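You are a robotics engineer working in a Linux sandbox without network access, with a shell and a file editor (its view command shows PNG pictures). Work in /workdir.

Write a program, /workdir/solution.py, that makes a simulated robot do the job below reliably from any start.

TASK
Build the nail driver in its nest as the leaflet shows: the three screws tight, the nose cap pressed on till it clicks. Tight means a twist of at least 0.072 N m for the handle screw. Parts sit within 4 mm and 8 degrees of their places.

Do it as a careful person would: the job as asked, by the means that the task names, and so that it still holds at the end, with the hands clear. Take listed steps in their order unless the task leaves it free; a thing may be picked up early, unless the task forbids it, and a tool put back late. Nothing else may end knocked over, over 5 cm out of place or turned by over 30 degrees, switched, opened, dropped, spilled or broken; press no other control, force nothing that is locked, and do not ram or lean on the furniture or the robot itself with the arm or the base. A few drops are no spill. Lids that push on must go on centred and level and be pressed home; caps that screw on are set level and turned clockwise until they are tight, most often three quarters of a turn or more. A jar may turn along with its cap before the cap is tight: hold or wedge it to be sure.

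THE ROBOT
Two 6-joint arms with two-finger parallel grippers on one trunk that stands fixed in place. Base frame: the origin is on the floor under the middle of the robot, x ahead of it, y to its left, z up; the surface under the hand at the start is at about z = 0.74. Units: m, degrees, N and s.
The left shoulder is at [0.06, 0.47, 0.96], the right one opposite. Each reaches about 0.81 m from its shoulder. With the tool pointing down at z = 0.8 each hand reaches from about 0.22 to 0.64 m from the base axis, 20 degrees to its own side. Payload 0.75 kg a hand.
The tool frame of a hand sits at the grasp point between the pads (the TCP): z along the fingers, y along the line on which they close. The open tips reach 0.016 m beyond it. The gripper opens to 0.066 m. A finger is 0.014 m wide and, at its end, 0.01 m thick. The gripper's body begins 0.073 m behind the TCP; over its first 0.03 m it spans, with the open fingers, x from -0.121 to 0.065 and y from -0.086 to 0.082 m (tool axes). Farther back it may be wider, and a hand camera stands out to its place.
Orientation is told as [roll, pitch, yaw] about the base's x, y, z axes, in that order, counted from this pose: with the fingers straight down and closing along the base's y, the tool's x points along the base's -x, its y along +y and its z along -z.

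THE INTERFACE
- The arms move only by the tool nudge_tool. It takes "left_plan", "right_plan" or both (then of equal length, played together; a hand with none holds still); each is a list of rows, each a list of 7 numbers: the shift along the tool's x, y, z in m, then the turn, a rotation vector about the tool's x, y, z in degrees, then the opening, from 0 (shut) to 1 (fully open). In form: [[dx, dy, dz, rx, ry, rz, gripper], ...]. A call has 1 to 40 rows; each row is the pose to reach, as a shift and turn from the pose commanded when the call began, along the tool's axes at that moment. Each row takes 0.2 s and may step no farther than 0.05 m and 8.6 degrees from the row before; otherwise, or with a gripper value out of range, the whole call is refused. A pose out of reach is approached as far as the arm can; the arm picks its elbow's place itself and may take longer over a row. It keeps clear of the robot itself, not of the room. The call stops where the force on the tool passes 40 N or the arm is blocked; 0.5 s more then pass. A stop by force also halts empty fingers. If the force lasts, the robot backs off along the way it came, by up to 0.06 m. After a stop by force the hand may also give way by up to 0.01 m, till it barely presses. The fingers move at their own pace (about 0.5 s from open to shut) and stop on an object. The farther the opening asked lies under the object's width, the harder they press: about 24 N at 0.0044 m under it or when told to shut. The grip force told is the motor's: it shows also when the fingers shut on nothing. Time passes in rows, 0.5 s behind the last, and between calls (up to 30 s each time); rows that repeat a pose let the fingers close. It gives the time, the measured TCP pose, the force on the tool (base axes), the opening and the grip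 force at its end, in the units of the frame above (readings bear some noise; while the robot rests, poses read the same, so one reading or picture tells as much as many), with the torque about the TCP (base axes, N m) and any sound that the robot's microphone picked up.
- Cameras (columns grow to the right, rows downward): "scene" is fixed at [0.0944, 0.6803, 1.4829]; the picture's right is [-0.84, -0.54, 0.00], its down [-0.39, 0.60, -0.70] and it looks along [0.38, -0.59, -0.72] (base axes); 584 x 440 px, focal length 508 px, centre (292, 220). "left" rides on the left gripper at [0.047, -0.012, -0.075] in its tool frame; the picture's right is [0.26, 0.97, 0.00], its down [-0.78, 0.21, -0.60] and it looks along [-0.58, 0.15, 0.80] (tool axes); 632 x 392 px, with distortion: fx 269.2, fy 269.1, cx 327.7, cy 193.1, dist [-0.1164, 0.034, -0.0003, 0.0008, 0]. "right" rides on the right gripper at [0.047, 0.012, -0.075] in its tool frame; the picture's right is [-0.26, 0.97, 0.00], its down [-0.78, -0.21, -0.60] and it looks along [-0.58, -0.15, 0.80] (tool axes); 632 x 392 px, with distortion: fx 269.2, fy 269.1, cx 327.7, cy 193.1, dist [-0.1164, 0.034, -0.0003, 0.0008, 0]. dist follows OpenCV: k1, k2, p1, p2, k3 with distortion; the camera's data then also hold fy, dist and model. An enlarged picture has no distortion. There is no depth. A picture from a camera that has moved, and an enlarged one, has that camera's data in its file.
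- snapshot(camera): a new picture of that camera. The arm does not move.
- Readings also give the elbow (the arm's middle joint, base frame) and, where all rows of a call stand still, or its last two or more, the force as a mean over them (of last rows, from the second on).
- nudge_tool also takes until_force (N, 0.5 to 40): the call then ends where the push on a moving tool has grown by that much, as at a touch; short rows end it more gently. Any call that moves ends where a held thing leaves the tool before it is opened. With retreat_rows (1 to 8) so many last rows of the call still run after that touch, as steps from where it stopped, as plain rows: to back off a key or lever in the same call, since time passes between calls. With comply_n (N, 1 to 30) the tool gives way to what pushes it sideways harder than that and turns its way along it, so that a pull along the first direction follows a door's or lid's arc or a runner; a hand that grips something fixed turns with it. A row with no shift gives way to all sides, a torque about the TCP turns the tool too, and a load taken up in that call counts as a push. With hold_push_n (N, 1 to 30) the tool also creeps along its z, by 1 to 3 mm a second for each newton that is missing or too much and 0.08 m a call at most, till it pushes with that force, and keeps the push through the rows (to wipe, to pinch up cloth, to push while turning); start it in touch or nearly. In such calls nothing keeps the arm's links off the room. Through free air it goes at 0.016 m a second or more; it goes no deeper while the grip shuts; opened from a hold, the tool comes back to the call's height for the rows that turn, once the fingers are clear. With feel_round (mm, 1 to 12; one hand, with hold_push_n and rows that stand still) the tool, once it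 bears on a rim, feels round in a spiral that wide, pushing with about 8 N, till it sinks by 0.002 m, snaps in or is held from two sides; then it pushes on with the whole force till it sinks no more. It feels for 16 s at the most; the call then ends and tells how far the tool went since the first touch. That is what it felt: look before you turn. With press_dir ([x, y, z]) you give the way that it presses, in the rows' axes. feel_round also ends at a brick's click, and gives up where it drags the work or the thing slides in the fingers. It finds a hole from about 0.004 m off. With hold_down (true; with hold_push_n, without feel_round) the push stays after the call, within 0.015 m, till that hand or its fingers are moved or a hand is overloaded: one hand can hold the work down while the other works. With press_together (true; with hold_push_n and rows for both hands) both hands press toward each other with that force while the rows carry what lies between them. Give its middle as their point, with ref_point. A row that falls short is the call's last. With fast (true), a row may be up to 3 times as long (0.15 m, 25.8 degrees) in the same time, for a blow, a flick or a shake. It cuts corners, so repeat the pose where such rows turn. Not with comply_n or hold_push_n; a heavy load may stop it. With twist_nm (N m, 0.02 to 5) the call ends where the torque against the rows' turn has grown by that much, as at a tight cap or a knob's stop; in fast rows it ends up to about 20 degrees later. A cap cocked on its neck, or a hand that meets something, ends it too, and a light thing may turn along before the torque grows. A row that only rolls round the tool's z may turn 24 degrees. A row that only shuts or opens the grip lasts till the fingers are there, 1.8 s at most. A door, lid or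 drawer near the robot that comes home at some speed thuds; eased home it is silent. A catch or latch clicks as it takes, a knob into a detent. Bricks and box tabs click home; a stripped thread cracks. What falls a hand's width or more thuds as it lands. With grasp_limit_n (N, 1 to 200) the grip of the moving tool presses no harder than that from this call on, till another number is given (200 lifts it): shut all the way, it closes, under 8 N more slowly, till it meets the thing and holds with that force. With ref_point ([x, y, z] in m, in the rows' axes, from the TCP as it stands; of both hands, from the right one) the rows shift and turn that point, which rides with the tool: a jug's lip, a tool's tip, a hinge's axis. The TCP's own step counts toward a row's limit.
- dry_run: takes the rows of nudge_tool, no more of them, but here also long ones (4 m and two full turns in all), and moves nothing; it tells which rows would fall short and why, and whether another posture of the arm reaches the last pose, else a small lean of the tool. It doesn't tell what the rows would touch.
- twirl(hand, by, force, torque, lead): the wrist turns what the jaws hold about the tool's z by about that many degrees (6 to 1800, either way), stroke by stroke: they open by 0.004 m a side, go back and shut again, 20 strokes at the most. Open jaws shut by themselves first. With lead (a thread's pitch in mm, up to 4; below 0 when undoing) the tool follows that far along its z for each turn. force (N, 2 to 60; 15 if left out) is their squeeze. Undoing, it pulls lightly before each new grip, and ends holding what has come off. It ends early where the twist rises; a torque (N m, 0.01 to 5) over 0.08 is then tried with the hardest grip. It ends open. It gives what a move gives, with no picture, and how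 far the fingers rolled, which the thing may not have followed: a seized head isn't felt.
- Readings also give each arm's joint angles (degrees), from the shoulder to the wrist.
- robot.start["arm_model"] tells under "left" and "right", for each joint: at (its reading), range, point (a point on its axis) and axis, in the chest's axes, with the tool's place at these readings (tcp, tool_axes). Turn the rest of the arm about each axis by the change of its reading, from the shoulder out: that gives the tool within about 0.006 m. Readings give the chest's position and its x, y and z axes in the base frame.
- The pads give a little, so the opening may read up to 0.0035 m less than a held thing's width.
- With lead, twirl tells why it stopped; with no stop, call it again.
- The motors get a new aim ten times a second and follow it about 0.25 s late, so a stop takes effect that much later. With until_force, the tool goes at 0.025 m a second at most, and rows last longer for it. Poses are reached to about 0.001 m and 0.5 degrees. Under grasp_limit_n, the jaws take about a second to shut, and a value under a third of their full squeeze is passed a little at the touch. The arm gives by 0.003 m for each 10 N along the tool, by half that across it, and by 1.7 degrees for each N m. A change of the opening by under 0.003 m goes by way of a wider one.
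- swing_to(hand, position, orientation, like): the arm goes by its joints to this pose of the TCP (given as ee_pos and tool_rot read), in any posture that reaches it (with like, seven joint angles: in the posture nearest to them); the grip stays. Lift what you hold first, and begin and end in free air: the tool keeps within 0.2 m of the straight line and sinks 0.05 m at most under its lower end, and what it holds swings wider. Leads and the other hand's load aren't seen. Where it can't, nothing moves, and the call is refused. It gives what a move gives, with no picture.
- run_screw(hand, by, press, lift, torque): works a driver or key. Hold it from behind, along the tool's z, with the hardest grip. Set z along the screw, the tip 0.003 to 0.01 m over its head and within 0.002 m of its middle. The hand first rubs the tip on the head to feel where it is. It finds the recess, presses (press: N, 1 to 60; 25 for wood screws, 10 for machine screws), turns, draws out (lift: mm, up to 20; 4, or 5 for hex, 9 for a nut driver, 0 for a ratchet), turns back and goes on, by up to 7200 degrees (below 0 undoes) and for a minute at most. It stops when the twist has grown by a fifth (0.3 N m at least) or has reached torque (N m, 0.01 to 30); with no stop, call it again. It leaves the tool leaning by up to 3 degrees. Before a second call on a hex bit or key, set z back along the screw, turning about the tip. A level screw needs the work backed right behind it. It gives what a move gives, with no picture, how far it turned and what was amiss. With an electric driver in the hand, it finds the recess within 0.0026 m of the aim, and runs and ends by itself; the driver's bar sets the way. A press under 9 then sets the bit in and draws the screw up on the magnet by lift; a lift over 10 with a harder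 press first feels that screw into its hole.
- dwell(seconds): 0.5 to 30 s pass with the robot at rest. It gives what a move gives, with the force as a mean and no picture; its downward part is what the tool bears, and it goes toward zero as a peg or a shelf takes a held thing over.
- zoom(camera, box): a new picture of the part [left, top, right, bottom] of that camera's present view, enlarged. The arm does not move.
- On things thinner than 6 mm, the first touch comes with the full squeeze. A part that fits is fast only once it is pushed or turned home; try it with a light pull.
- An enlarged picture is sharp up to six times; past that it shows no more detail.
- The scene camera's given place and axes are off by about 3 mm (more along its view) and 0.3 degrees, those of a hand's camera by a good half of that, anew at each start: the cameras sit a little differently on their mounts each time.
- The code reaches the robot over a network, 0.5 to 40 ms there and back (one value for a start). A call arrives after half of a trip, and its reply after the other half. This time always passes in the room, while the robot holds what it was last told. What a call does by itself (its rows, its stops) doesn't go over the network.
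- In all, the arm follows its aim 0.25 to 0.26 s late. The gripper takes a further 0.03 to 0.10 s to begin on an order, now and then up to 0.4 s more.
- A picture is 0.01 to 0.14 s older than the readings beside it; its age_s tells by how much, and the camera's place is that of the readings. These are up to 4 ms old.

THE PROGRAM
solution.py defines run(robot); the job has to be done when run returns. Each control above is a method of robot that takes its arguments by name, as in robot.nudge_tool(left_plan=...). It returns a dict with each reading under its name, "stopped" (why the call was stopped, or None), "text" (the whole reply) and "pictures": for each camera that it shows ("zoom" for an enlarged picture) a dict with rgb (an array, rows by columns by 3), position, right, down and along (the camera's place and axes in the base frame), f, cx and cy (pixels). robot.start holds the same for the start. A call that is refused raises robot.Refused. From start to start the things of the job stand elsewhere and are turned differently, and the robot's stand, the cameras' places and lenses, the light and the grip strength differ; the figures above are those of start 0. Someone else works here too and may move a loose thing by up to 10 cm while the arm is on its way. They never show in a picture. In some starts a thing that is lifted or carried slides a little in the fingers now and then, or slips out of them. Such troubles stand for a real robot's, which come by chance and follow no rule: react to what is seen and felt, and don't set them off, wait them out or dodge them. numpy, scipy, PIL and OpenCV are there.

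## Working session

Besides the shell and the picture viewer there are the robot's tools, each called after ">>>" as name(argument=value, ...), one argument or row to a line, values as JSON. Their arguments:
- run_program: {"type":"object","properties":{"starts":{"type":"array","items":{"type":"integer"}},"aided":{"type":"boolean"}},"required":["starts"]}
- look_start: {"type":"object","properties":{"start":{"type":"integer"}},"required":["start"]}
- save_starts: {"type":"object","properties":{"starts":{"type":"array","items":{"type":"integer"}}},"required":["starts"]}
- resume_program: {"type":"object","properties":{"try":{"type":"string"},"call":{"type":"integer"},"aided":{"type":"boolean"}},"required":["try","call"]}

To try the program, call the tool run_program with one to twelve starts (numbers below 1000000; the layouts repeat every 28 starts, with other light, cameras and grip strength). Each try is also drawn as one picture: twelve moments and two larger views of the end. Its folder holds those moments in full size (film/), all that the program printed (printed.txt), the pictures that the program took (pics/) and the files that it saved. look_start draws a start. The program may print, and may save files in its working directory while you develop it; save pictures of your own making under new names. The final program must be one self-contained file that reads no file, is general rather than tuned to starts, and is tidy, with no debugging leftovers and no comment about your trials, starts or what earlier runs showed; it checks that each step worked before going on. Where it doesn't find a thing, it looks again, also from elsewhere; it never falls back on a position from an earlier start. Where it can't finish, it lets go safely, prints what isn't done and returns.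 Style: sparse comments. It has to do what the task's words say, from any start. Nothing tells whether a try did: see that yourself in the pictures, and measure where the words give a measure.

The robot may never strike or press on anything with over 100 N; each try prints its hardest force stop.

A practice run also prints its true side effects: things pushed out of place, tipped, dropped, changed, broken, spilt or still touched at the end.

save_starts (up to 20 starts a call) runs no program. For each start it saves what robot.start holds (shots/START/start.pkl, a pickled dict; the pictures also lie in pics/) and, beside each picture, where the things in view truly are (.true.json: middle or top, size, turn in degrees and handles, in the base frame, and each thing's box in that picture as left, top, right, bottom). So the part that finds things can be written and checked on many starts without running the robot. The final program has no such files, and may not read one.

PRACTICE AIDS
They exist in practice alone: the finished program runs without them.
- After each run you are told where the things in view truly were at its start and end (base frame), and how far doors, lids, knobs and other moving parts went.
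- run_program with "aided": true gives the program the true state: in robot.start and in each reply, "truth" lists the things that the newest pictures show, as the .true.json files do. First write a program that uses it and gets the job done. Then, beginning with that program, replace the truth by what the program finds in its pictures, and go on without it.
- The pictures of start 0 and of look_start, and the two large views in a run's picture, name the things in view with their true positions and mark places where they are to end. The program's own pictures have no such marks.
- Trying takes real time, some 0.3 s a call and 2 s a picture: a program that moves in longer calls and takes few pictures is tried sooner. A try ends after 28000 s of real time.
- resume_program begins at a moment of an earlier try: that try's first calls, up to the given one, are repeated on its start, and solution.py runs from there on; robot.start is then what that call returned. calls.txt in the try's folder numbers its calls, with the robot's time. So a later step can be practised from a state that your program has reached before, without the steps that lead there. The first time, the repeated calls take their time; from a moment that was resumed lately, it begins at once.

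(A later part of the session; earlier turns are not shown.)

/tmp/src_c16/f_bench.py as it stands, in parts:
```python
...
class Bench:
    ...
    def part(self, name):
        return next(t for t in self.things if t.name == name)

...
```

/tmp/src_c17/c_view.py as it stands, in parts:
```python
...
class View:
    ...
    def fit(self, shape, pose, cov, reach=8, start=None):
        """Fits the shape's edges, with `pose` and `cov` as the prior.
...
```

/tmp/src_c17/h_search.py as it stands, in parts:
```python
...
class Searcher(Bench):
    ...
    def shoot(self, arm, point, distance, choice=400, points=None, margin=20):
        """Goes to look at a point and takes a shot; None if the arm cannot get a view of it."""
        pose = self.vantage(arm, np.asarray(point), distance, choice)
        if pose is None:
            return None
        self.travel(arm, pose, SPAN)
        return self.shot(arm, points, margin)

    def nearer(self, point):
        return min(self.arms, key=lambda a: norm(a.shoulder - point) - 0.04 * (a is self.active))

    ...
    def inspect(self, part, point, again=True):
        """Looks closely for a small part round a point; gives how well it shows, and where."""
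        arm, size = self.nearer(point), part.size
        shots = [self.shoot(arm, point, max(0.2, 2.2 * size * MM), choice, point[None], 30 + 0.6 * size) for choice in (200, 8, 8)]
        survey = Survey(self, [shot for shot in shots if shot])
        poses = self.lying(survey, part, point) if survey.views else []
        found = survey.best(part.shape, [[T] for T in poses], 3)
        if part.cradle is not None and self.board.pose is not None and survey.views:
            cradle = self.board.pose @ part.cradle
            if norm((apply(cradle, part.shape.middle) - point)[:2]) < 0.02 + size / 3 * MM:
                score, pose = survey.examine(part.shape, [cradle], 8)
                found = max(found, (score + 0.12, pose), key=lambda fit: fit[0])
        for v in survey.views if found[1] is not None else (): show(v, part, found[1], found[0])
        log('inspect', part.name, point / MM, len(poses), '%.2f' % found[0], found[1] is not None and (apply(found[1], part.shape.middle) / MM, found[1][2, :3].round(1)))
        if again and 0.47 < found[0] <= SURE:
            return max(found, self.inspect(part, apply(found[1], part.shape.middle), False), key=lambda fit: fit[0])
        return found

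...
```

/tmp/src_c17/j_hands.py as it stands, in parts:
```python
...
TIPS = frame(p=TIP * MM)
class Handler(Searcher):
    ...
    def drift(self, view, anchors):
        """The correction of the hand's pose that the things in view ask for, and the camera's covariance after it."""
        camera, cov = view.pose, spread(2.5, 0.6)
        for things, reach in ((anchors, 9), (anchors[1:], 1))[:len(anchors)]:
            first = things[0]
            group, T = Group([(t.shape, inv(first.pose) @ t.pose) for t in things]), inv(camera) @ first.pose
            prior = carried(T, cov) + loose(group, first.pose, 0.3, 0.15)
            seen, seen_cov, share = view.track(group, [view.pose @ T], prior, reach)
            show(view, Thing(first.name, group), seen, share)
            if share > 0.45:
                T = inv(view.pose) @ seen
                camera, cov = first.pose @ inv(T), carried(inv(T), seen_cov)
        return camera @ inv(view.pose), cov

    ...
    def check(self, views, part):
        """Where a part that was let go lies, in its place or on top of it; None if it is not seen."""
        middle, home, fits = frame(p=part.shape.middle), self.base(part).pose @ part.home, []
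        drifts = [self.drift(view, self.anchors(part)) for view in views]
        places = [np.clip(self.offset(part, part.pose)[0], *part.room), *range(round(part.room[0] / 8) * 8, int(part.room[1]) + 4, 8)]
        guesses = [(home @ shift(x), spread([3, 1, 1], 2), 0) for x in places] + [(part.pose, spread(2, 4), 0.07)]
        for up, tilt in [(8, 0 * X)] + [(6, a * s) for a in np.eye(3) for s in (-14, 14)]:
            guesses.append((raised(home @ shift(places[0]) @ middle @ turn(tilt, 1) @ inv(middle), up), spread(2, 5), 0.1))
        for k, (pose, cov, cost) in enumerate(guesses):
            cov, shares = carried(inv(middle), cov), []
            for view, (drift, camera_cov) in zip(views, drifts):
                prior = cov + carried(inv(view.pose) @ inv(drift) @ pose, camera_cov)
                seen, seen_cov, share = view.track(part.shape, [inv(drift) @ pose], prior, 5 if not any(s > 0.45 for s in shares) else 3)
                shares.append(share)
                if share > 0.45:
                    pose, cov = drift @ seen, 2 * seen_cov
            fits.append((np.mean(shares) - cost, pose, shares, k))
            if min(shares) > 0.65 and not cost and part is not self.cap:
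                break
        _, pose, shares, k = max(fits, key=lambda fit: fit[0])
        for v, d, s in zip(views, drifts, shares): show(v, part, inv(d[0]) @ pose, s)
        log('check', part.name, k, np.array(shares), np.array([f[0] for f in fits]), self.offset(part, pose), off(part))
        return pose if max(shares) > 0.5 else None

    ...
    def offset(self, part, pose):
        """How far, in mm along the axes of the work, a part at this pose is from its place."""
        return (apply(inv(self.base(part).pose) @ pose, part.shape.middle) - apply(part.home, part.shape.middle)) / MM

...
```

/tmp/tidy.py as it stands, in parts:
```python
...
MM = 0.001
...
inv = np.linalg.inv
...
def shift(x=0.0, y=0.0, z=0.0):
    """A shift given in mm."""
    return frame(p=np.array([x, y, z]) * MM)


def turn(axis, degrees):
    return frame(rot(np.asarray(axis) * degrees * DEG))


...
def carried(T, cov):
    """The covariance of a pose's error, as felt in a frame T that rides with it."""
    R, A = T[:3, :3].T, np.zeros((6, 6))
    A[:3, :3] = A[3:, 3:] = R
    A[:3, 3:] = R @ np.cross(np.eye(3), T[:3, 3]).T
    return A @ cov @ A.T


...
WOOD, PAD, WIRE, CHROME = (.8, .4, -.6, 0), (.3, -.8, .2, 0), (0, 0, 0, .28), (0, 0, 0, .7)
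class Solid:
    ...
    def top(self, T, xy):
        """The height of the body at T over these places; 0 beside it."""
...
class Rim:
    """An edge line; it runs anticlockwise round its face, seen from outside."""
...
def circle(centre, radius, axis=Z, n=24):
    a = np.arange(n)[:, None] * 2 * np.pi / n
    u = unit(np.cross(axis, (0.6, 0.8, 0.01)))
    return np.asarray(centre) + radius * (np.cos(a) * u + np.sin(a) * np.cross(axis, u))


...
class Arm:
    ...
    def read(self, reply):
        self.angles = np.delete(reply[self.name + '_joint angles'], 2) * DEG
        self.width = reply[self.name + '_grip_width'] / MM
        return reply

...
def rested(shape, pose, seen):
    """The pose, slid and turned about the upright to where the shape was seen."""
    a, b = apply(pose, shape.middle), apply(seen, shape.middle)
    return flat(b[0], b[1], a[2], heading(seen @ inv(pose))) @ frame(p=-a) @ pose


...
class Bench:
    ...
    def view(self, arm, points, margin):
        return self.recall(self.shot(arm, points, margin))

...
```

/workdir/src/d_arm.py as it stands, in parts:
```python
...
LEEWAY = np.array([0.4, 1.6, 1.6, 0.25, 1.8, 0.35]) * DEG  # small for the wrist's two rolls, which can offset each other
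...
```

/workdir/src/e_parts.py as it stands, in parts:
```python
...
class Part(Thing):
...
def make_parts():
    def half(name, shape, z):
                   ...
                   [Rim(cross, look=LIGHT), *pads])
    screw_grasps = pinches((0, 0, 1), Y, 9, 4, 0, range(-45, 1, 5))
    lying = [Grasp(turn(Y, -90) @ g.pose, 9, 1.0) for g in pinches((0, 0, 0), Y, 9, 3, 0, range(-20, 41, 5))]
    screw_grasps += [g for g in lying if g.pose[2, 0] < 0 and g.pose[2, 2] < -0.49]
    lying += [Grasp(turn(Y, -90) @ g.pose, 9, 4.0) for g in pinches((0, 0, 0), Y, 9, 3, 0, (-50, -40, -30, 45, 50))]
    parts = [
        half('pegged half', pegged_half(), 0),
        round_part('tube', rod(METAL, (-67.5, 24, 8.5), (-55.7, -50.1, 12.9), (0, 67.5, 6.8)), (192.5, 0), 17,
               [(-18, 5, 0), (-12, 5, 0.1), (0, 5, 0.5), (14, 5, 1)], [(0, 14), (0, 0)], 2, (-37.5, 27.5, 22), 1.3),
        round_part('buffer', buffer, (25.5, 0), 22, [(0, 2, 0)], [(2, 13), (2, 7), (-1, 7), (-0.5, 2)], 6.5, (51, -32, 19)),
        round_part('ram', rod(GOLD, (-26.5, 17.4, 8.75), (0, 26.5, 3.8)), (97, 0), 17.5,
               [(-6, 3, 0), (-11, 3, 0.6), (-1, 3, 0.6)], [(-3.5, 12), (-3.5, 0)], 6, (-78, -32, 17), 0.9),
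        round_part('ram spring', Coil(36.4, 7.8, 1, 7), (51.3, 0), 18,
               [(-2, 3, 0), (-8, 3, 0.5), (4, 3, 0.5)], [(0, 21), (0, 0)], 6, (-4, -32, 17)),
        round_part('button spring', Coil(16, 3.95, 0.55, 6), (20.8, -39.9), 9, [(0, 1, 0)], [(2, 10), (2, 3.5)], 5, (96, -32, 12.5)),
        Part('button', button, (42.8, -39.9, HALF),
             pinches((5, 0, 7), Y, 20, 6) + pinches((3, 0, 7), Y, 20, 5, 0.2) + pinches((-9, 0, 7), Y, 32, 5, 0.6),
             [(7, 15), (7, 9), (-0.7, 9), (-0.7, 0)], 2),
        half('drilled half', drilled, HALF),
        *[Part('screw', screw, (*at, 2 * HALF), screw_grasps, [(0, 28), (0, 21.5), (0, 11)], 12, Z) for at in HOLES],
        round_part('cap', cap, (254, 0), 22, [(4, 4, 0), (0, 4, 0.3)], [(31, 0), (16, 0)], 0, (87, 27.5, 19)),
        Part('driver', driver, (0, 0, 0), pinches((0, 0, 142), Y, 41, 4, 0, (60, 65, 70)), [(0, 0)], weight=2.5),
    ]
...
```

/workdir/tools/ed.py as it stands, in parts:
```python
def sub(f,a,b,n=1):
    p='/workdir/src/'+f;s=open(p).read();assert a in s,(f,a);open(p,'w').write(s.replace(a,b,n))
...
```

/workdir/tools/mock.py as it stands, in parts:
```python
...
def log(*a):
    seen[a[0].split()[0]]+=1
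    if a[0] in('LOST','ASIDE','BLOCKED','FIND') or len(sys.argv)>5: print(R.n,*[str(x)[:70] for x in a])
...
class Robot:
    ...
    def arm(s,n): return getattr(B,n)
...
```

```bash
cd /workdir; python tools/tidy.py /tmp/tidy.py; python tools/lint.py /tmp/tidy.py; python tools/lint2.py /tmp/tidy.py; awk 'length>130{print FILENAME":"FNR": "$0}' /tmp/tidy.py; wc /tmp/tidy.py; cat src/b_shape.py src/c_view.py
```

```text
undefined set()
self attrs set()
unused {'run', '_'}
long [(369, 133), (399, 131), (796, 139), (817, 133), (1472, 131), (1618, 131), (1764, 134), (1772, 137), (2052, 139)]
/tmp/tidy.py:369:         small = cv2.GaussianBlur(np.log(cv2.resize(crop, None, fx=1 / blur, fy=1 / blur, interpolation=cv2.INTER_AREA)), (0, 0), 0.8)
/tmp/tidy.py:399:         return max((self.fit(guise, pose, cov, max(5, pixels / 8), start) for guise, pose, start in found), key=lambda fit: fit[2])
/tmp/tidy.py:796:                 [Rim(circle((x, 0, 0), r, X), s * X, CHROME) for x, r, s in ((-17, 8.5, -1), (-8.2, 11, -1), (-9.2, 11, 1), (17, 4.5, 1))])
/tmp/tidy.py:817:         round_part('button spring', Coil(16, 3.95, 0.55, 6), (20.8, -39.9), 9, [(0, 1, 0)], [(2, 10), (2, 3.5)], 5, (96, -32, 12.5)),
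/tmp/tidy.py:1472:         shots = [self.shoot(arm, point, max(0.2, 2.2 * size * MM), choice, point[None], 30 + 0.6 * size) for choice in (200, 8, 8)]
/tmp/tidy.py:1618:             pose, *poses = [hand @ TIPS @ turn(Y, pivot + a * doubt * part.sway) @ inv(TIPS) @ arm.hold for a in (0, -1, 1, -2, 2)]
/tmp/tidy.py:1764:         places = [np.clip(self.offset(part, part.pose)[0], *part.room), *range(round(part.room[0] / 8) * 8, int(part.room[1]) + 4, 8)]
/tmp/tidy.py:1772:                 seen, seen_cov, share = view.track(part.shape, [inv(drift) @ pose], prior, 5 if not any(s > 0.45 for s in shares) else 3)
/tmp/tidy.py:2052:         part.pose = rested(part.shape, self.nest.pose, seen) if part is half else half.pose @ shift(self.offset(part, seen)[0]) @ part.home
  2210  14404 113911 /tmp/tidy.py

# ---------------------------------------------------------------- shapes (in mm)

# How a thing's edge shows: weights on log RGB that fall on going outward, and on any contrast where that fails.
ANY, LIGHT, DARK = (0, 0, 0, .5), (.3, .5, .2, 0), (-.3, -.5, -.2, 0)
BLACK, STEEL, METAL = (-1.7, -.25, 1.45, 0), (-1.3, 0, .7, 0), (-1.5, 0, 1.5, .5)
GREY, GOLD, RED, GREEN = (-1.5, 0, 1.5, 0), (.6, .4, -1, 0), (1, -.7, -.3, 0), (-1, 1, 0, 0)
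WOOD, PAD, WIRE, CHROME = (.8, .4, -.6, 0), (.3, -.8, .2, 0), (0, 0, 0, .28), (0, 0, 0, .7)


class Solid:
    """A convex body."""

    def __init__(self, corners, look=None):
        self.corners = np.asarray(corners, float) * MM
        self.planes = np.unique(ConvexHull(self.corners).equations.round(7), axis=0)
        self.look, self.centre = look, self.corners.mean(axis=0)
        self.radius = norm(self.corners - self.centre, axis=1).max() + MM

    def hides(self, eye, P, margin):
        sight, centre = P - eye, self.centre - eye
        aside = centre @ centre - (sight @ centre) ** 2 / np.einsum('ij,ij->i', sight, sight)
        near = aside < (self.radius + margin) ** 2
        if near.any():
            normals, offsets = self.planes[:, :3], self.planes[:, 3] - margin
            start, slope = normals @ eye + offsets, sight[near] @ normals.T + 1e-15
            t = -start / slope
            near[near] = np.where(slope < 0, t, 0).max(axis=1) < np.where(slope > 0, t, 1).min(axis=1, initial=1)
        return near

    def cloud(self, step):
        points = [self.corners]
        for a, b, c in self.corners[ConvexHull(self.corners).simplices]:
            n = int(max(norm(b - a), norm(c - a), norm(c - b)) / step) + 1
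            u, v = np.array(np.triu_indices(n + 1))[..., None] / n
            points.append(a + u * (b - a) + (1 - v) * (c - a))
        points = np.vstack(points)
        return points[np.unique(np.round(points / (0.7 * step)), axis=0, return_index=True)[1]]

    def top(self, T, xy):
        """The height of the body at T over these places; 0 beside it."""
        normals = self.planes[:, :3] @ T[:3, :3].T
        rise = np.where(abs(normals[:, 2]) < 1e-6, 1e-6, normals[:, 2])
        z = (normals @ T[:3, 3] - self.planes[:, 3] - xy @ normals[:, :2].T) / rise
        upper = z[..., rise > 0].min(axis=-1)
        return upper * (upper >= z[..., rise < 0].max(axis=-1))


class Rim:
    """An edge line; it runs anticlockwise round its face, seen from outside."""

    def __init__(self, points, facing=Z, look=ANY, closed=True):
        points = np.asarray(points, float) * MM
        self.points = np.vstack([points, points[:1]]) if closed else points
        self.facing, self.look = np.asarray(facing, float), look


class Shape:
    """Solids, of which the first `surfaces` may bear other things, with more edge lines."""

    def __init__(self, solids, rims=(), surfaces=0):
        self.solids, self.rims, self.surfaces = list(solids), list(rims), surfaces
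        self.corners = np.vstack([s.corners for s in self.solids])
        self.middle = (self.corners.min(axis=0) + self.corners.max(axis=0)) / 2
        self.members, self.guises = [(self, np.eye(4))], [self]

    def hides(self, eye, P, margin):
        return np.any([s.hides(eye, P, margin) for s in self.solids], axis=0)

    def cloud(self, step):
        """Points on the solids' surfaces, about `step` mm apart."""
        return np.vstack([s.cloud(step * MM) for s in self.solids])

    def edges(self, T, step):
        """Visible edge points, their directions and looks, with the shape at T before a camera."""
        eye = inv(T)[:3, 3]
        rows = [np.zeros((0, 10))]
        rows += [dotted(r.points, r.look, step) for r in self.rims if (eye - r.points[0]) @ r.facing > 0]
        for s in self.solids:
            seen = apply(T, s.corners)
            if s.look and seen[:, 2].min() > 0.01:
                ring = cv2.convexHull(np.float32(seen[:, :2] / seen[:, 2:]), clockwise=True, returnPoints=False)[:, 0]
                line = dotted(s.corners[np.append(ring, ring[0])], s.look, step)
                for other in self.solids:
                    if other is not s and other.look == s.look and norm(other.centre - s.centre) < other.radius + s.radius:
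                        line = line[~other.hides(eye, 2 * line[:, :3] - eye, -0.2 * MM)]
                rows.append(line)
        rows = np.vstack(rows)
        return rows[~self.hides(eye, rows[:, :3], -0.2 * MM)]


class Coil(Shape):
    """A spring, which shows in a different guise for each way that it may have rolled."""

    def __init__(self, length, radius, wire, turns):
        super().__init__([lathe([(-length / 2, radius + wire), (length / 2, radius + wire)], STEEL)])
        a = np.linspace(0, 2 * np.pi * turns, 16 * turns + 1)
        self.line = np.c_[length * (a / a[-1] - 0.5), -radius * np.sin(a), radius * np.cos(a)] * MM
        self.wire = wire * MM
        self.guises = [Group([(self, turn(X, a))]) for a in range(0, 360, 90)]

    def edges(self, T, step):
        eye, rows = inv(T)[:3, 3], dotted(self.line, WIRE, 1.5 * step)
        sights = rows[:, :3] - eye
        aside = unit(np.cross(sights, rows[:, 3:6])) * self.wire
        rows = np.vstack([np.c_[rows[:, :3] + s * aside, s * rows[:, 3:6], rows[:, 6:]] for s in (1, -1)])
        middles = unit(dotted(self.line, WIRE, self.wire / 2)[:, :3] - eye)
        gaps = cKDTree(middles).query(unit(rows[:, :3] - eye))[0] * norm(rows[:, :3] - eye, axis=1)
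        return rows[gaps > 0.9 * self.wire]


class Group:
    """Shapes that are looked for together, from (shape, pose) pairs."""

    def __init__(self, members):
        self.members, self.guises = members, [self]
        self.corners = np.vstack([apply(T, shape.corners) for shape, T in members])
        self.middle = self.corners.mean(axis=0)


def dotted(line, look, step):
    parts = np.diff(line, axis=0)
    ends = np.cumsum(norm(parts, axis=1))
    at = np.arange(step / 2, ends[-1], step)
    k = np.searchsorted(ends, at)
    along = unit(parts[k])
    return np.hstack([line[k + 1] - along * (ends[k] - at)[:, None], along, np.tile(look, (len(at), 1))])


def circle(centre, radius, axis=Z, n=24):
    a = np.arange(n)[:, None] * 2 * np.pi / n
    u = unit(np.cross(axis, (0.6, 0.8, 0.01)))
    return np.asarray(centre) + radius * (np.cos(a) * u + np.sin(a) * np.cross(axis, u))


def lathe(profile, look=None, axis=X, at=(0, 0, 0)):
    return Solid(np.vstack([circle(at + s * axis, r, axis) for s, r in profile]), look)


def block(xs, ys, zs, look=None):
    return Solid(list(itertools.product(xs, ys, zs)), look)


def slab(xs, ys, zs, radii, bevels, look):
    """A block with rounded upright edges and bevels below and above."""
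    def ring(inset, z):
        (x0, x1), (y0, y1) = np.array([xs, ys]) + (inset, -inset)
        return level(rounded(np.c_[(x0, x1, x1, x0), (y0, y0, y1, y1), radii]), z)
    return Solid(np.vstack([ring(bevels[0], zs[0]), ring(0, zs[0] + bevels[0]),
                            ring(0, zs[1] - bevels[1]), ring(bevels[1], zs[1])]), look)


def level(points, z):
    return np.c_[points, np.full(len(points), z)]


def rounded(corners):
    """An outline from (x, y, corner radius) rows."""
    corners, out = np.array(corners, float), []
    for before, (*at, r), after in zip(np.roll(corners, 1, 0), corners, np.roll(corners, -1, 0)):
        u, v = unit(before[:2] - at), unit(after[:2] - at)
        for a in np.linspace(0, np.pi / 2, 6 if r else 1):
            out.append(at + r * (u * (1 - np.sin(a)) + v * (1 - np.cos(a))))
    return np.array(out)


# ---------------------------------------------------------------- pictures

def agreement(fall, looks):
    """How well the falls of log RGB (points, colours, rows, columns) across edge points agree with their looks."""
    shown = np.einsum('ncvu,nc->nvu', fall, np.float32(looks[:, :3]))
    shown, plain = shown / (abs(shown) + 0.08), looks[:, 3] > 0
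    contrast = np.sqrt(np.einsum('ncvu,ncvu->nvu', fall[plain], fall[plain]))
    shown[plain] += contrast / (contrast + 0.16) * (1 - np.maximum(shown[plain], 0))
    return shown


class View:
    """An undistorted picture, the camera's believed pose and what is known to block its sight."""

    def __init__(self, picture, pose, blockers=()):
        self.rgb = np.ascontiguousarray(picture['rgb'])
        self.f, self.centre = picture['f'], np.array([picture['cx'], picture['cy']]) - 0.5
        self.size = np.array(self.rgb.shape[1::-1])
        self.pose = pose
        self.blockers = []
        for shape, T in blockers:
            uv = self.project(apply(T, shape.corners))
            self.blockers.append((shape, inv(T) @ pose, uv.min(axis=0) - 5, uv.max(axis=0) + 5))

    @property
    @lru_cache(6)
    def soft(self):
        return cv2.GaussianBlur(self.rgb.astype(np.float32), (0, 0), 0.7) + 10

    def pixels(self, P):
        """Pixels of points given in the camera's frame."""
        return self.centre + self.f * P[..., :2] / np.maximum(P[..., 2:], 1e-3)

    def project(self, P):
        return self.pixels(apply(inv(self.pose), P))

    def sample(self, pixels):
        pixels = np.float32(pixels)
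        return cv2.remap(self.soft, pixels[..., 0], pixels[..., 1], cv2.INTER_LINEAR, borderMode=cv2.BORDER_REPLICATE)

    def free(self, P, subject=None):
        """Which points of the camera's frame are in the picture and not hidden by anything but the subject."""
        uv = self.pixels(P)
        ok = (P[:, 2] > 0.02) & (uv > 2).all(axis=1) & (uv < self.size - 3).all(axis=1)
        for shape, back, low, high in self.blockers:
            behind = ok & (uv > low).all(axis=1) & (uv < high).all(axis=1)
            if shape is not subject and behind.any():
                nearer = P[behind] - 5 * MM * unit(P[behind])
                ok[behind] = ~shape.hides(back[:3, 3], apply(back, nearer), 0.7 * MM)
        return ok

    def edges(self, shape, T, gap=5):
        """Edge points of the shape at T (camera's frame), their pixels, outward normals and looks."""
        step, rows = gap * np.clip(apply(T, shape.corners)[:, 2].mean(), 0.07, 3) / self.f, []
        for member, M in shape.members:
            line = member.edges(T @ M, step)
            line = line[self.free(apply(T @ M, line[:, :3]), member)]
            rows.append(np.c_[apply(M, line[:, :3]), line[:, 3:6] @ M[:3, :3].T, line[:, 6:]])
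        rows = np.vstack(rows)
        uv = self.pixels(apply(T, rows[:, :3]))
        along = unit(self.pixels(apply(T, rows[:, :3] + 1e-4 * rows[:, 3:6])) - uv)
        return rows[:, :3], uv, np.c_[-along[:, 1], along[:, 0]], rows[:, 6:]

    def strength(self, uv, normals, looks, offsets):
        """How well an edge shows at each offset along each normal."""
        at = uv[:, None] + offsets[..., None] * normals[:, None]
        inner, outer = self.sample(at - normals[:, None]), self.sample(at + normals[:, None])
        fall, light = np.log(inner / outer), (inner + outer).sum(axis=2)
        shown, plain = np.einsum('nkc,nc->nk', fall, looks[:, :3]), looks[:, 3:]
        shown = np.where((shown.max(axis=1, keepdims=True) < 0.09) & (plain > 0), plain * norm(fall, axis=2), shown)
        return shown * light / light.mean(axis=1, keepdims=True)

    def fit(self, shape, pose, cov, reach=8, start=None):
        """Fits the shape's edges, with `pose` and `cov` as the prior.

        Gives the pose, its covariance and the share of the edges that were found.
        """
        prior, weight = inv(self.pose) @ pose, inv(cov)
        T = prior if start is None else inv(self.pose) @ start
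        for wide in np.geomspace(reach, 2.5, 6):
            P, uv, normals, looks = self.edges(shape, T)
            if len(P) < 8:
                return pose, cov, 0.0
            offsets = np.arange(-np.ceil(wide) - 1, np.ceil(wide) + 1.1, 0.5)
            s = self.strength(uv, normals, looks, offsets)
            before, peak, after = s[:, :-2], s[:, 1:-1], s[:, 2:]
            merit = np.sqrt(np.maximum(peak, 0)) * (peak >= before) * (peak > after)
            pick = np.arange(len(P)), np.argmax(merit * np.exp(-(offsets[1:-1] / wide) ** 2), axis=1)
            bend = np.maximum(2 * peak[pick] - before[pick] - after[pick], 1e-6)
            found = offsets[1:-1][pick[1]] + np.clip(0.25 * (after[pick] - before[pick]) / bend, -.5, .5)
            trust = np.clip((merit[pick] ** 2 - 0.02) / 0.08, 0, 1)
            goal = uv + found[:, None] * normals
            for _ in range(4):
                seen = apply(T, P)
                miss = np.sum((goal - self.pixels(seen)) * normals, axis=1)
                slope = np.c_[normals, -np.sum(normals * seen[:, :2], axis=1) / seen[:, 2]] * self.f / seen[:, 2:]
                slope = slope @ T[:3, :3]
                J = np.c_[slope, np.cross(P, slope)]
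                w = trust / (1 + (miss / (0.3 * wide)) ** 2) ** 2 / max(2.0, len(P) / 60)
                info = weight + J.T @ (w[:, None] * J)
                T = T @ twist(np.linalg.solve(info, J.T @ (w * miss) - weight @ untwist(inv(prior) @ T)))
        return self.pose @ T, inv(info), float(np.mean(trust * (abs(miss) < 1.3)))

    def search(self, shape, poses, reach):
        """Slides each pose across the picture by up to `reach` pixels; gives the best one and where it slid to."""
        blur = max(1.0, reach / 14)
        n = int(reach / blur)
        corners = np.clip(self.project(np.vstack([apply(T, shape.corners) for T in poses])), 0, self.size)
        near = 1 - 0.1 * np.sum((np.mgrid[-n:n + 1, -n:n + 1] / max(n, 1)) ** 2, axis=0)
        low = np.int32(np.clip(corners.min(axis=0) - reach - 4, 0, self.size - 8 * blur))
        high = np.int32(np.clip(corners.max(axis=0) + reach + 4, low + 8 * blur, self.size))
        crop = self.soft[low[1]:high[1], low[0]:high[0]]
        small = cv2.GaussianBlur(np.log(cv2.resize(crop, None, fx=1 / blur, fy=1 / blur, interpolation=cv2.INTER_AREA)), (0, 0), 0.8)
        slopes = np.array([cv2.split(cv2.Sobel(small, -1, *d, ksize=1, scale=-0.5)) for d in ((1, 0), (0, 1))])
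        slopes = np.pad(slopes, [(0, 0)] * 2 + [(n + 1, n + 2)] * 2)
        windows = np.lib.stride_tricks.sliding_window_view(slopes, (2 * n + 1,) * 2, (2, 3))
        results, gap = [], max(2.5 * blur, np.ptp(corners, axis=0).max() / 50)
        for pose in poses:
            T = inv(self.pose) @ pose
            P, uv, normals, looks = self.edges(shape, T, gap)
            u, v = (np.int32((uv - low + 0.5) / blur) + 1).T
            fall = np.einsum('dcnvu,nd->ncvu', windows[:, :, v, u], np.float32(normals))
            score = agreement(fall, looks).sum(axis=0) * near
            v, u = np.unravel_index(np.argmax(score), score.shape)
            T[:2, 3] += np.array([u - n, v - n]) * blur * (apply(T, P)[:, 2].mean() if len(P) else 0) / self.f
            results.append((score.max() / (len(uv) + 10), pose, self.pose @ T))
        return max(results, key=lambda r: r[0])[1:]

    def sees(self, shape, pose):
        """The share of the shape's edges that are in sight."""
        T = inv(self.pose) @ pose
        if not self.free(apply(T, shape.corners), shape).any():
            return 0.0
        rows = shape.edges(T, np.ptp(shape.corners) / 20)
        return self.free(apply(T, rows[:, :3]), shape).sum() / max(len(rows), 1)

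    def track(self, shape, poses, cov, reach):
        """Finds the shape within `reach` mm of one of these poses."""
        T = inv(self.pose) @ poses[0]
        depths = apply(T, self.edges(shape, T, 12)[0])[:, 2]
        pixels = reach * MM * self.f / max(depths.mean() if len(depths) else 0.2, 0.05)
        found = [(guise, *self.search(guise, poses, pixels)) for guise in shape.guises]
        return max((self.fit(guise, pose, cov, max(5, pixels / 8), start) for guise, pose, start in found), key=lambda fit: fit[2])

    def covered(self, solids):
        """The pixels that (solid, pose before the camera) pairs cover."""
        mask = np.zeros(self.rgb.shape[:2], np.float32)
        for solid, T in solids:
            seen = apply(T, solid.corners)
            if seen[:, 2].max() > 0.02:
                seen[:, 2] = np.maximum(seen[:, 2], 0.01)
                cv2.fillConvexPoly(mask, cv2.convexHull(np.int32(self.pixels(seen))), 1)
        return mask

    def clear(self):
        """The pixels that show nothing known, bare surfaces aside."""
        known = [(solid, inv(back)) for shape, back, _, _ in self.blockers for solid in shape.solids[shape.surfaces:]]
        return np.uint8(1 - cv2.dilate(self.covered(known), np.ones((7, 7))))
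```

```bash
cd /workdir; cat > /tmp/e4.py <<'E'
exec(open('/workdir/tools/ed.py').read())
sub('c_view.py',"        small = cv2.GaussianBlur(np.log(cv2.resize(crop, None, fx=1 / blur, fy=1 / blur, interpolation=cv2.INTER_AREA)), (0, 0), 0.8)\n",
"        small = cv2.resize(crop, None, fx=1 / blur, fy=1 / blur, interpolation=cv2.INTER_AREA)\n        small = cv2.GaussianBlur(np.log(small), (0, 0), 0.8)\n")
sub('c_view.py',"        return max((self.fit(guise, pose, cov, max(5, pixels / 8), start) for guise, pose, start in found), key=lambda fit: fit[2])\n",
"        fits = [self.fit(guise, pose, cov, max(5, pixels / 8), start) for guise, pose, start in found]\n        return max(fits, key=lambda fit: fit[2])\n")
sub('e_parts.py',"[Rim(circle((x, 0, 0), r, X), s * X, CHROME) for x, r, s in ((-17","[Rim(circle((x, 0, 0), r, X), s * X, CHROME)\n                 for x, r, s in ((-17")
sub('e_parts.py',"(20.8, -39.9), 9, [(0, 1, 0)], [(2, 10)","(20.8, -39.9), 9,\n                   [(0, 1, 0)], [(2, 10)")
sub('e_parts.py',"17,\n               [(-18, 5, 0)","17,\n                   [(-18, 5, 0)")
sub('e_parts.py',"17.5,\n               [(-6, 3, 0)","17.5,\n                   [(-6, 3, 0)")
sub('e_parts.py',"18,\n               [(-2, 3, 0)","18,\n                   [(-2, 3, 0)")
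sub('h_search.py',"        arm, size = self.nearer(point), part.size\n        shots = [self.shoot(arm, point, max(0.2, 2.2 * size * MM), choice,",
"        arm, size = self.nearer(point), part.size\n        distance = max(0.2, 2.2 * size * MM)\n        shots = [self.shoot(arm, point, distance, choice,")
sub('j_hands.py',"            pose, *poses = [hand @ TIPS @ turn(Y, pivot + a * doubt * part.sway) @ inv(TIPS) @ arm.hold for a in (0, -1, 1, -2, 2)]\n",
"            angles = pivot + doubt * part.sway * np.array([0, -1, 1, -2, 2])\n            pose, *poses = [hand @ TIPS @ turn(Y, a) @ inv(TIPS) @ arm.hold for a in angles]\n")
sub('j_hands.py',"        places = [np.clip(self.offset(part, part.pose)[0], *part.room), *range(round(part.room[0] / 8) * 8, int(part.room[1]) + 4, 8)]\n",
"        first, last = part.room\n        places = [np.clip(self.offset(part, part.pose)[0], first, last), *range(round(first / 8) * 8, int(last) + 4, 8)]\n")
sub('j_hands.py',"prior, 5 if not any(s > 0.45 for s in shares) else 3)","prior, reach)")
sub('j_hands.py',"                prior = cov + carried(inv(view.pose) @ inv(drift) @ pose, camera_cov)\n","                prior = cov + carried(inv(view.pose) @ inv(drift) @ pose, camera_cov)\n                reach = 3 if any(s > 0.45 for s in shares) else 5\n")
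sub('m_job.py',"        part.pose = rested(part.shape, self.nest.pose, seen) if part is half else half.pose @ shift(self.offset(part, seen)[0]) @ part.home\n",
"""        if part is half:
            part.pose = rested(part.shape, self.nest.pose, seen)
        else:
            part.pose = half.pose @ shift(self.offset(part, seen)[0]) @ part.home
""")
E
python /tmp/e4.py; python tools/tidy.py solution.py; python tools/lint.py solution.py; python tools/lint2.py solution.py; (time python tools/mock.py solution.py runs/043_start229/state_looked.pkl) 2>&1 | tail -8 | cut -c1-200 &  python tools/mock.py solution.py runs/045_start1021/state_looked.pkl 3 1 2>&1 | tail -5 | cut -c1-200; wait
```

```text
undefined set()
self attrs set()
unused {'_', 'run'}
long []
The nail driver is built.
calls 478 32s {}

real	0m33.869s
user	0m30.576s
sys	0m0.972s
The nail driver is built.
calls 505 34s {}
```

>>> run_program(
  starts=[2000,2001,2002,2003,2004,2005,2006,2007,2008,2009,2010,2011],
  aided=false,
)

```text
start 2000: the program ran to its end; ended at 1349 s after 714 calls; force stops 0; side effects: none; picture: runs/046_start2000/film.png
truly, at the start (base frame, m): pegged handle half middle [0.383, 0.215, 0.751], turned 6.0 degrees; collared nail tube middle [0.548, -0.056, 0.762], turned 1.0 degrees; brass ram middle [0.489, -0.016, 0.757], turned 1.0 degrees; ram spring middle [0.49, -0.091, 0.757], turned 1.0 degrees; nylon buffer middle [0.491, -0.146, 0.759], turned 1.0 degrees; release button middle [0.349, 0.352, 0.747], turned -27.0 degrees; button spring middle [0.492, -0.191, 0.752], turned 1.0 degrees; drilled handle half middle [0.593, 0.247, 0.749], turned -5.0 degrees; handle screw middle [0.314, -0.117, 0.754], turned -119.0 degrees; handle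 screw middle [0.373, -0.16, 0.754], turned 79.0 degrees; handle screw middle [0.426, -0.205, 0.754], turned 27.0 degrees; chrome nose cap middle [0.551, -0.181, 0.759], turned 1.0 degrees; electric cross screwdriver middle [0.392, -0.326, 0.899], turned -99.0 degrees; way bar (green end pushed in: it drives in; red: o middle [0.388, -0.325, 0.848], slid to 0.005 (shut -0.005, open 0.005); cross screwdriver middle [0.481, -0.34, 0.837], turned -99.0 degrees; electric cross screwdriver shaft middle [0.393, -0.326, 0.795], turned to -0.0 degrees (shut 0.0, open 360.0)
truly, at the end (base frame, m): pegged handle half middle [0.369, 0.04, 0.757], turned -90.0 degrees; collared nail tube middle [0.411, -0.077, 0.763], turned 177.0 degrees; brass ram middle [0.411, 0.018, 0.763], turned -180.0 degrees; release button middle [0.371, 0.073, 0.763], turned -90.0 degrees; button spring middle [0.372, 0.094, 0.763], turned -180.0 degrees; drilled handle half middle [0.369, 0.041, 0.771], turned -90.0 degrees; handle screw middle [0.317, 0.09, 0.769], turned 36.0 degrees; handle screw middle [0.384, -0.017, 0.769], turned 125.0 degrees; chrome nose cap middle [0.411, -0.139, 0.762], turned 140.0 degrees; electric cross screwdriver middle [0.395, -0.328, 0.899], turned -101.0 degrees; way bar (green end pushed in: it drives in; red: o middle [0.389, -0.326, 0.849], slid to 0.005 (shut -0.005, open 0.005); cross screwdriver middle [0.481, -0.34, 0.837], turned -99.0 degrees; pillar spacer middle [0.322, -0.53, 0.755], turned -90.0 degrees; yellow die spring middle [0.392, -0.524, 0.758], turned -90.0 degrees; pillar spacer middle [0.322, -0.595, 0.755], turned -90.0 degrees; rusty striker middle [0.392, 0.63, 0.792], turned -90.0 degrees
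truly, parts that move: way bar (green end pushed in: it drives in; red: o slides from -5 (shut) to 5 (open) mm: 5 at the start, 5 to 5 on the way, 5 at the end; electric cross screwdriver shaft turns from 0 (shut) to 360 (open) degrees: -0 at the start, -0 to -0 on the way, -0 at the end; electric cross screwdriver shaft turns from 0 (shut) to 360 (open) degrees: -0 at the start, -0 to -0 on the way, -0 at the end; electric cross screwdriver shaft turns from 0 (shut) to 360 (open) degrees: -0 at the start, -0 to -0 on the way, -0 at the end; electric cross screwdriver shaft turns from 0 (shut) to 360 (open) degrees: -0 at the start, -0 to -0 on the way, -0 at the end; electric cross screwdriver shaft turns from 0 (shut) to 360 (open) degrees: -0 at the start, -0 to -0 on the way, -0 at the end; electric cross screwdriver shaft turns from 0 (shut) to 360 (open) degrees: -0 at the start, -0 to -0 on the way, -0 at the end; electric cross screwdriver shaft turns from 0 (shut) to 360 (open) degrees: -0 at the start, -0 to -0 on the way, -0 at the end
The nail driver is built.

start 2001: the program ran to its end; ended at 1673 s after 852 calls; force stops 0; side effects: none; picture: runs/046_start2001/film.png
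truly, at the start (base frame, m): pegged handle half middle [0.404, 0.193, 0.751], turned 106.0 degrees; collared nail tube middle [0.587, -0.182, 0.762], turned -20.0 degrees; brass ram middle [0.546, -0.124, 0.757], turned -20.0 degrees; ram spring middle [0.521, -0.193, 0.757], turned -20.0 degrees; nylon buffer middle [0.501, -0.245, 0.759], turned -20.0 degrees; release button middle [0.645, 0.276, 0.747], turned -175.0 degrees; button spring middle [0.486, -0.287, 0.752], turned -20.0 degrees; drilled handle half middle [0.596, 0.146, 0.749], turned -94.0 degrees; handle screw middle [0.394, 0.031, 0.76], turned -12.0 degrees; handle screw middle [0.43, -0.263, 0.754], turned 75.0 degrees; handle screw middle [0.402, -0.163, 0.754], turned 162.0 degrees; chrome nose cap middle [0.545, -0.3, 0.759], turned -20.0 degrees; electric cross screwdriver middle [0.408, -0.417, 0.899], turned -92.0 degrees; way bar (green end pushed in: it drives in; red: o middle [0.404, -0.417, 0.848], slid to 0.005 (shut -0.005, open 0.005); cross screwdriver middle [0.498, -0.421, 0.837], turned -92.0 degrees; screw stand middle [0.362, -0.285, 0.751], turned -90.0 degrees
truly, at the end (base frame, m): pegged handle half middle [0.419, -0.01, 0.757], turned -90.0 degrees; collared nail tube middle [0.462, -0.128, 0.763], turned 3.0 degrees; nylon buffer middle [0.462, 0.04, 0.762], turned 180.0 degrees; release button middle [0.421, 0.023, 0.763], turned -90.0 degrees; drilled handle half middle [0.419, -0.01, 0.771], turned -90.0 degrees; handle screw middle [0.455, 0.056, 0.769], turned -125.0 degrees; handle screw middle [0.434, -0.067, 0.769], turned -95.0 degrees; handle screw middle [0.367, 0.04, 0.769], turned 164.0 degrees; chrome nose cap middle [0.462, -0.19, 0.762], turned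 165.0 degrees; electric cross screwdriver middle [0.408, -0.416, 0.899], turned -93.0 degrees; way bar (green end pushed in: it drives in; red: o middle [0.403, -0.416, 0.848], slid to 0.005 (shut -0.005, open 0.005); cross screwdriver middle [0.498, -0.421, 0.837], turned -92.0 degrees; rusty striker middle [0.442, 0.58, 0.792], turned -90.0 degrees; pillar spacer middle [0.372, -0.58, 0.755], turned -90.0 degrees; screwdriver block middle [0.455, -0.419, 0.775], turned -92.0 degrees; yellow die spring middle [0.442, -0.574, 0.758], turned -90.0 degrees
truly, parts that move: way bar (green end pushed in: it drives in; red: o slides from -5 (shut) to 5 (open) mm: 5 at the start, 5 to 5 on the way, 5 at the end; electric cross screwdriver shaft turns from 0 (shut) to 360 (open) degrees: -0 at the start, -11394.2 to -0 on the way, -11394.2 at the end; electric cross screwdriver shaft turns from 0 (shut) to 360 (open) degrees: -0.1 at the start, -0.1 to -0.1 on the way, -0.1 at the end; electric cross screwdriver shaft turns from 0 (shut) to 360 (open) degrees: -0.1 at the start, -0.1 to -0.1 on the way, -0.1 at the end; electric cross screwdriver shaft turns from 0 (shut) to 360 (open) degrees: -0.1 at the start, -0.1 to -0.1 on the way, -0.1 at the end; electric cross screwdriver shaft turns from 0 (shut) to 360 (open) degrees: -0.1 at the start, -0.1 to -0.1 on the way, -0.1 at the end; electric cross screwdriver shaft turns from 0 (shut) to 360 (open) degrees: -0.1 at the start, -0.1 to -0.1 on the way, -0.1 at the end; electric cross screwdriver shaft turns from 0 (shut) to 360 (open) degrees: -0.1 at the start, -0.1 to -0.1 on the way, -0.1 at the end
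The nail driver is built.

start 2002: the program ran to its end; ended at 1453 s after 797 calls; force stops 2, the hardest at 40 N; side effects: none; picture: runs/046_start2002/film.png
truly, at the start (base frame, m): pegged handle half middle [0.355, 0.141, 0.751], turned -96.0 degrees; collared nail tube middle [0.567, -0.172, 0.762], turned 6.0 degrees; brass ram middle [0.504, -0.138, 0.757], turned 6.0 degrees; ram spring middle [0.512, -0.212, 0.757], turned 6.0 degrees; nylon buffer middle [0.518, -0.266, 0.759], turned 6.0 degrees; release button middle [0.437, 0.265, 0.747], turned 95.0 degrees; button spring middle [0.522, -0.311, 0.752], turned 6.0 degrees; drilled handle half middle [0.541, 0.108, 0.749], turned -68.0 degrees; handle screw middle [0.278, -0.227, 0.754], turned 130.0 degrees; handle screw middle [0.38, -0.254, 0.754], turned -77.0 degrees; handle screw middle [0.385, -0.011, 0.76], turned 4.0 degrees; chrome nose cap middle [0.581, -0.296, 0.759], turned 6.0 degrees; electric cross screwdriver middle [0.472, -0.447, 0.899], turned -83.0 degrees; way bar (green end pushed in: it drives in; red: o middle [0.467, -0.448, 0.848], slid to 0.005 (shut -0.005, open 0.005); screw stand middle [0.312, -0.335, 0.751], turned -90.0 degrees; cross screwdriver middle [0.561, -0.436, 0.837], turned -83.0 degrees
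truly, at the end (base frame, m): pegged handle half middle [0.369, -0.06, 0.757], turned -90.0 degrees; collared nail tube middle [0.412, -0.177, 0.763], turned 3.0 degrees; nylon buffer middle [0.412, -0.01, 0.762], turned 0.0 degrees; release button middle [0.372, -0.027, 0.763], turned -91.0 degrees; button spring middle [0.372, -0.006, 0.762], turned -180.0 degrees; drilled handle half middle [0.369, -0.059, 0.771], turned -90.0 degrees; handle screw middle [0.384, -0.117, 0.769], turned -95.0 degrees; handle screw middle [0.318, -0.01, 0.769], turned -26.0 degrees; handle screw middle [0.406, 0.006, 0.769], turned 47.0 degrees; chrome nose cap middle [0.413, -0.239, 0.762], turned 168.0 degrees; electric cross screwdriver middle [0.472, -0.45, 0.899], turned -82.0 degrees; way bar (green end pushed in: it drives in; red: o middle [0.467, -0.449, 0.848], slid to 0.005 (shut -0.005, open 0.005); rusty striker middle [0.392, 0.53, 0.792], turned -90.0 degrees; cross screwdriver middle [0.563, -0.436, 0.837], turned -83.0 degrees; electric cross screwdriver shaft middle [0.473, -0.447, 0.795], turned to -11299.6 degrees (shut 0.0, open 360.0); striker stand middle [0.392, 0.53, 0.76], turned -90.0 degrees
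truly, parts that move: way bar (green end pushed in: it drives in; red: o slides from -5 (shut) to 5 (open) mm: 5 at the start, 5 to 5 on the way, 5 at the end; electric cross screwdriver shaft turns from 0 (shut) to 360 (open) degrees: -0 at the start, -0 to -0 on the way, -0 at the end; electric cross screwdriver shaft turns from 0 (shut) to 360 (open) degrees: -0 at the start, -0 to -0 on the way, -0 at the end; electric cross screwdriver shaft turns from 0 (shut) to 360 (open) degrees: -0 at the start, -0 to -0 on the way, -0 at the end; electric cross screwdriver shaft turns from 0 (shut) to 360 (open) degrees: -0 at the start, -0 to -0 on the way, -0 at the end; electric cross screwdriver shaft turns from 0 (shut) to 360 (open) degrees: -0 at the start, -0 to -0 on the way, -0 at the end; electric cross screwdriver shaft turns from 0 (shut) to 360 (open) degrees: -0 at the start, -0 to -0 on the way, -0 at the end; electric cross screwdriver shaft turns from 0 (shut) to 360 (open) degrees: -0 at the start, -0 to -0 on the way, -0 at the end
The nail driver is built.

start 2003: the program ran to its end; ended at 1374 s after 677 calls; force stops 0; side effects: none; picture: runs/046_start2003/film.png
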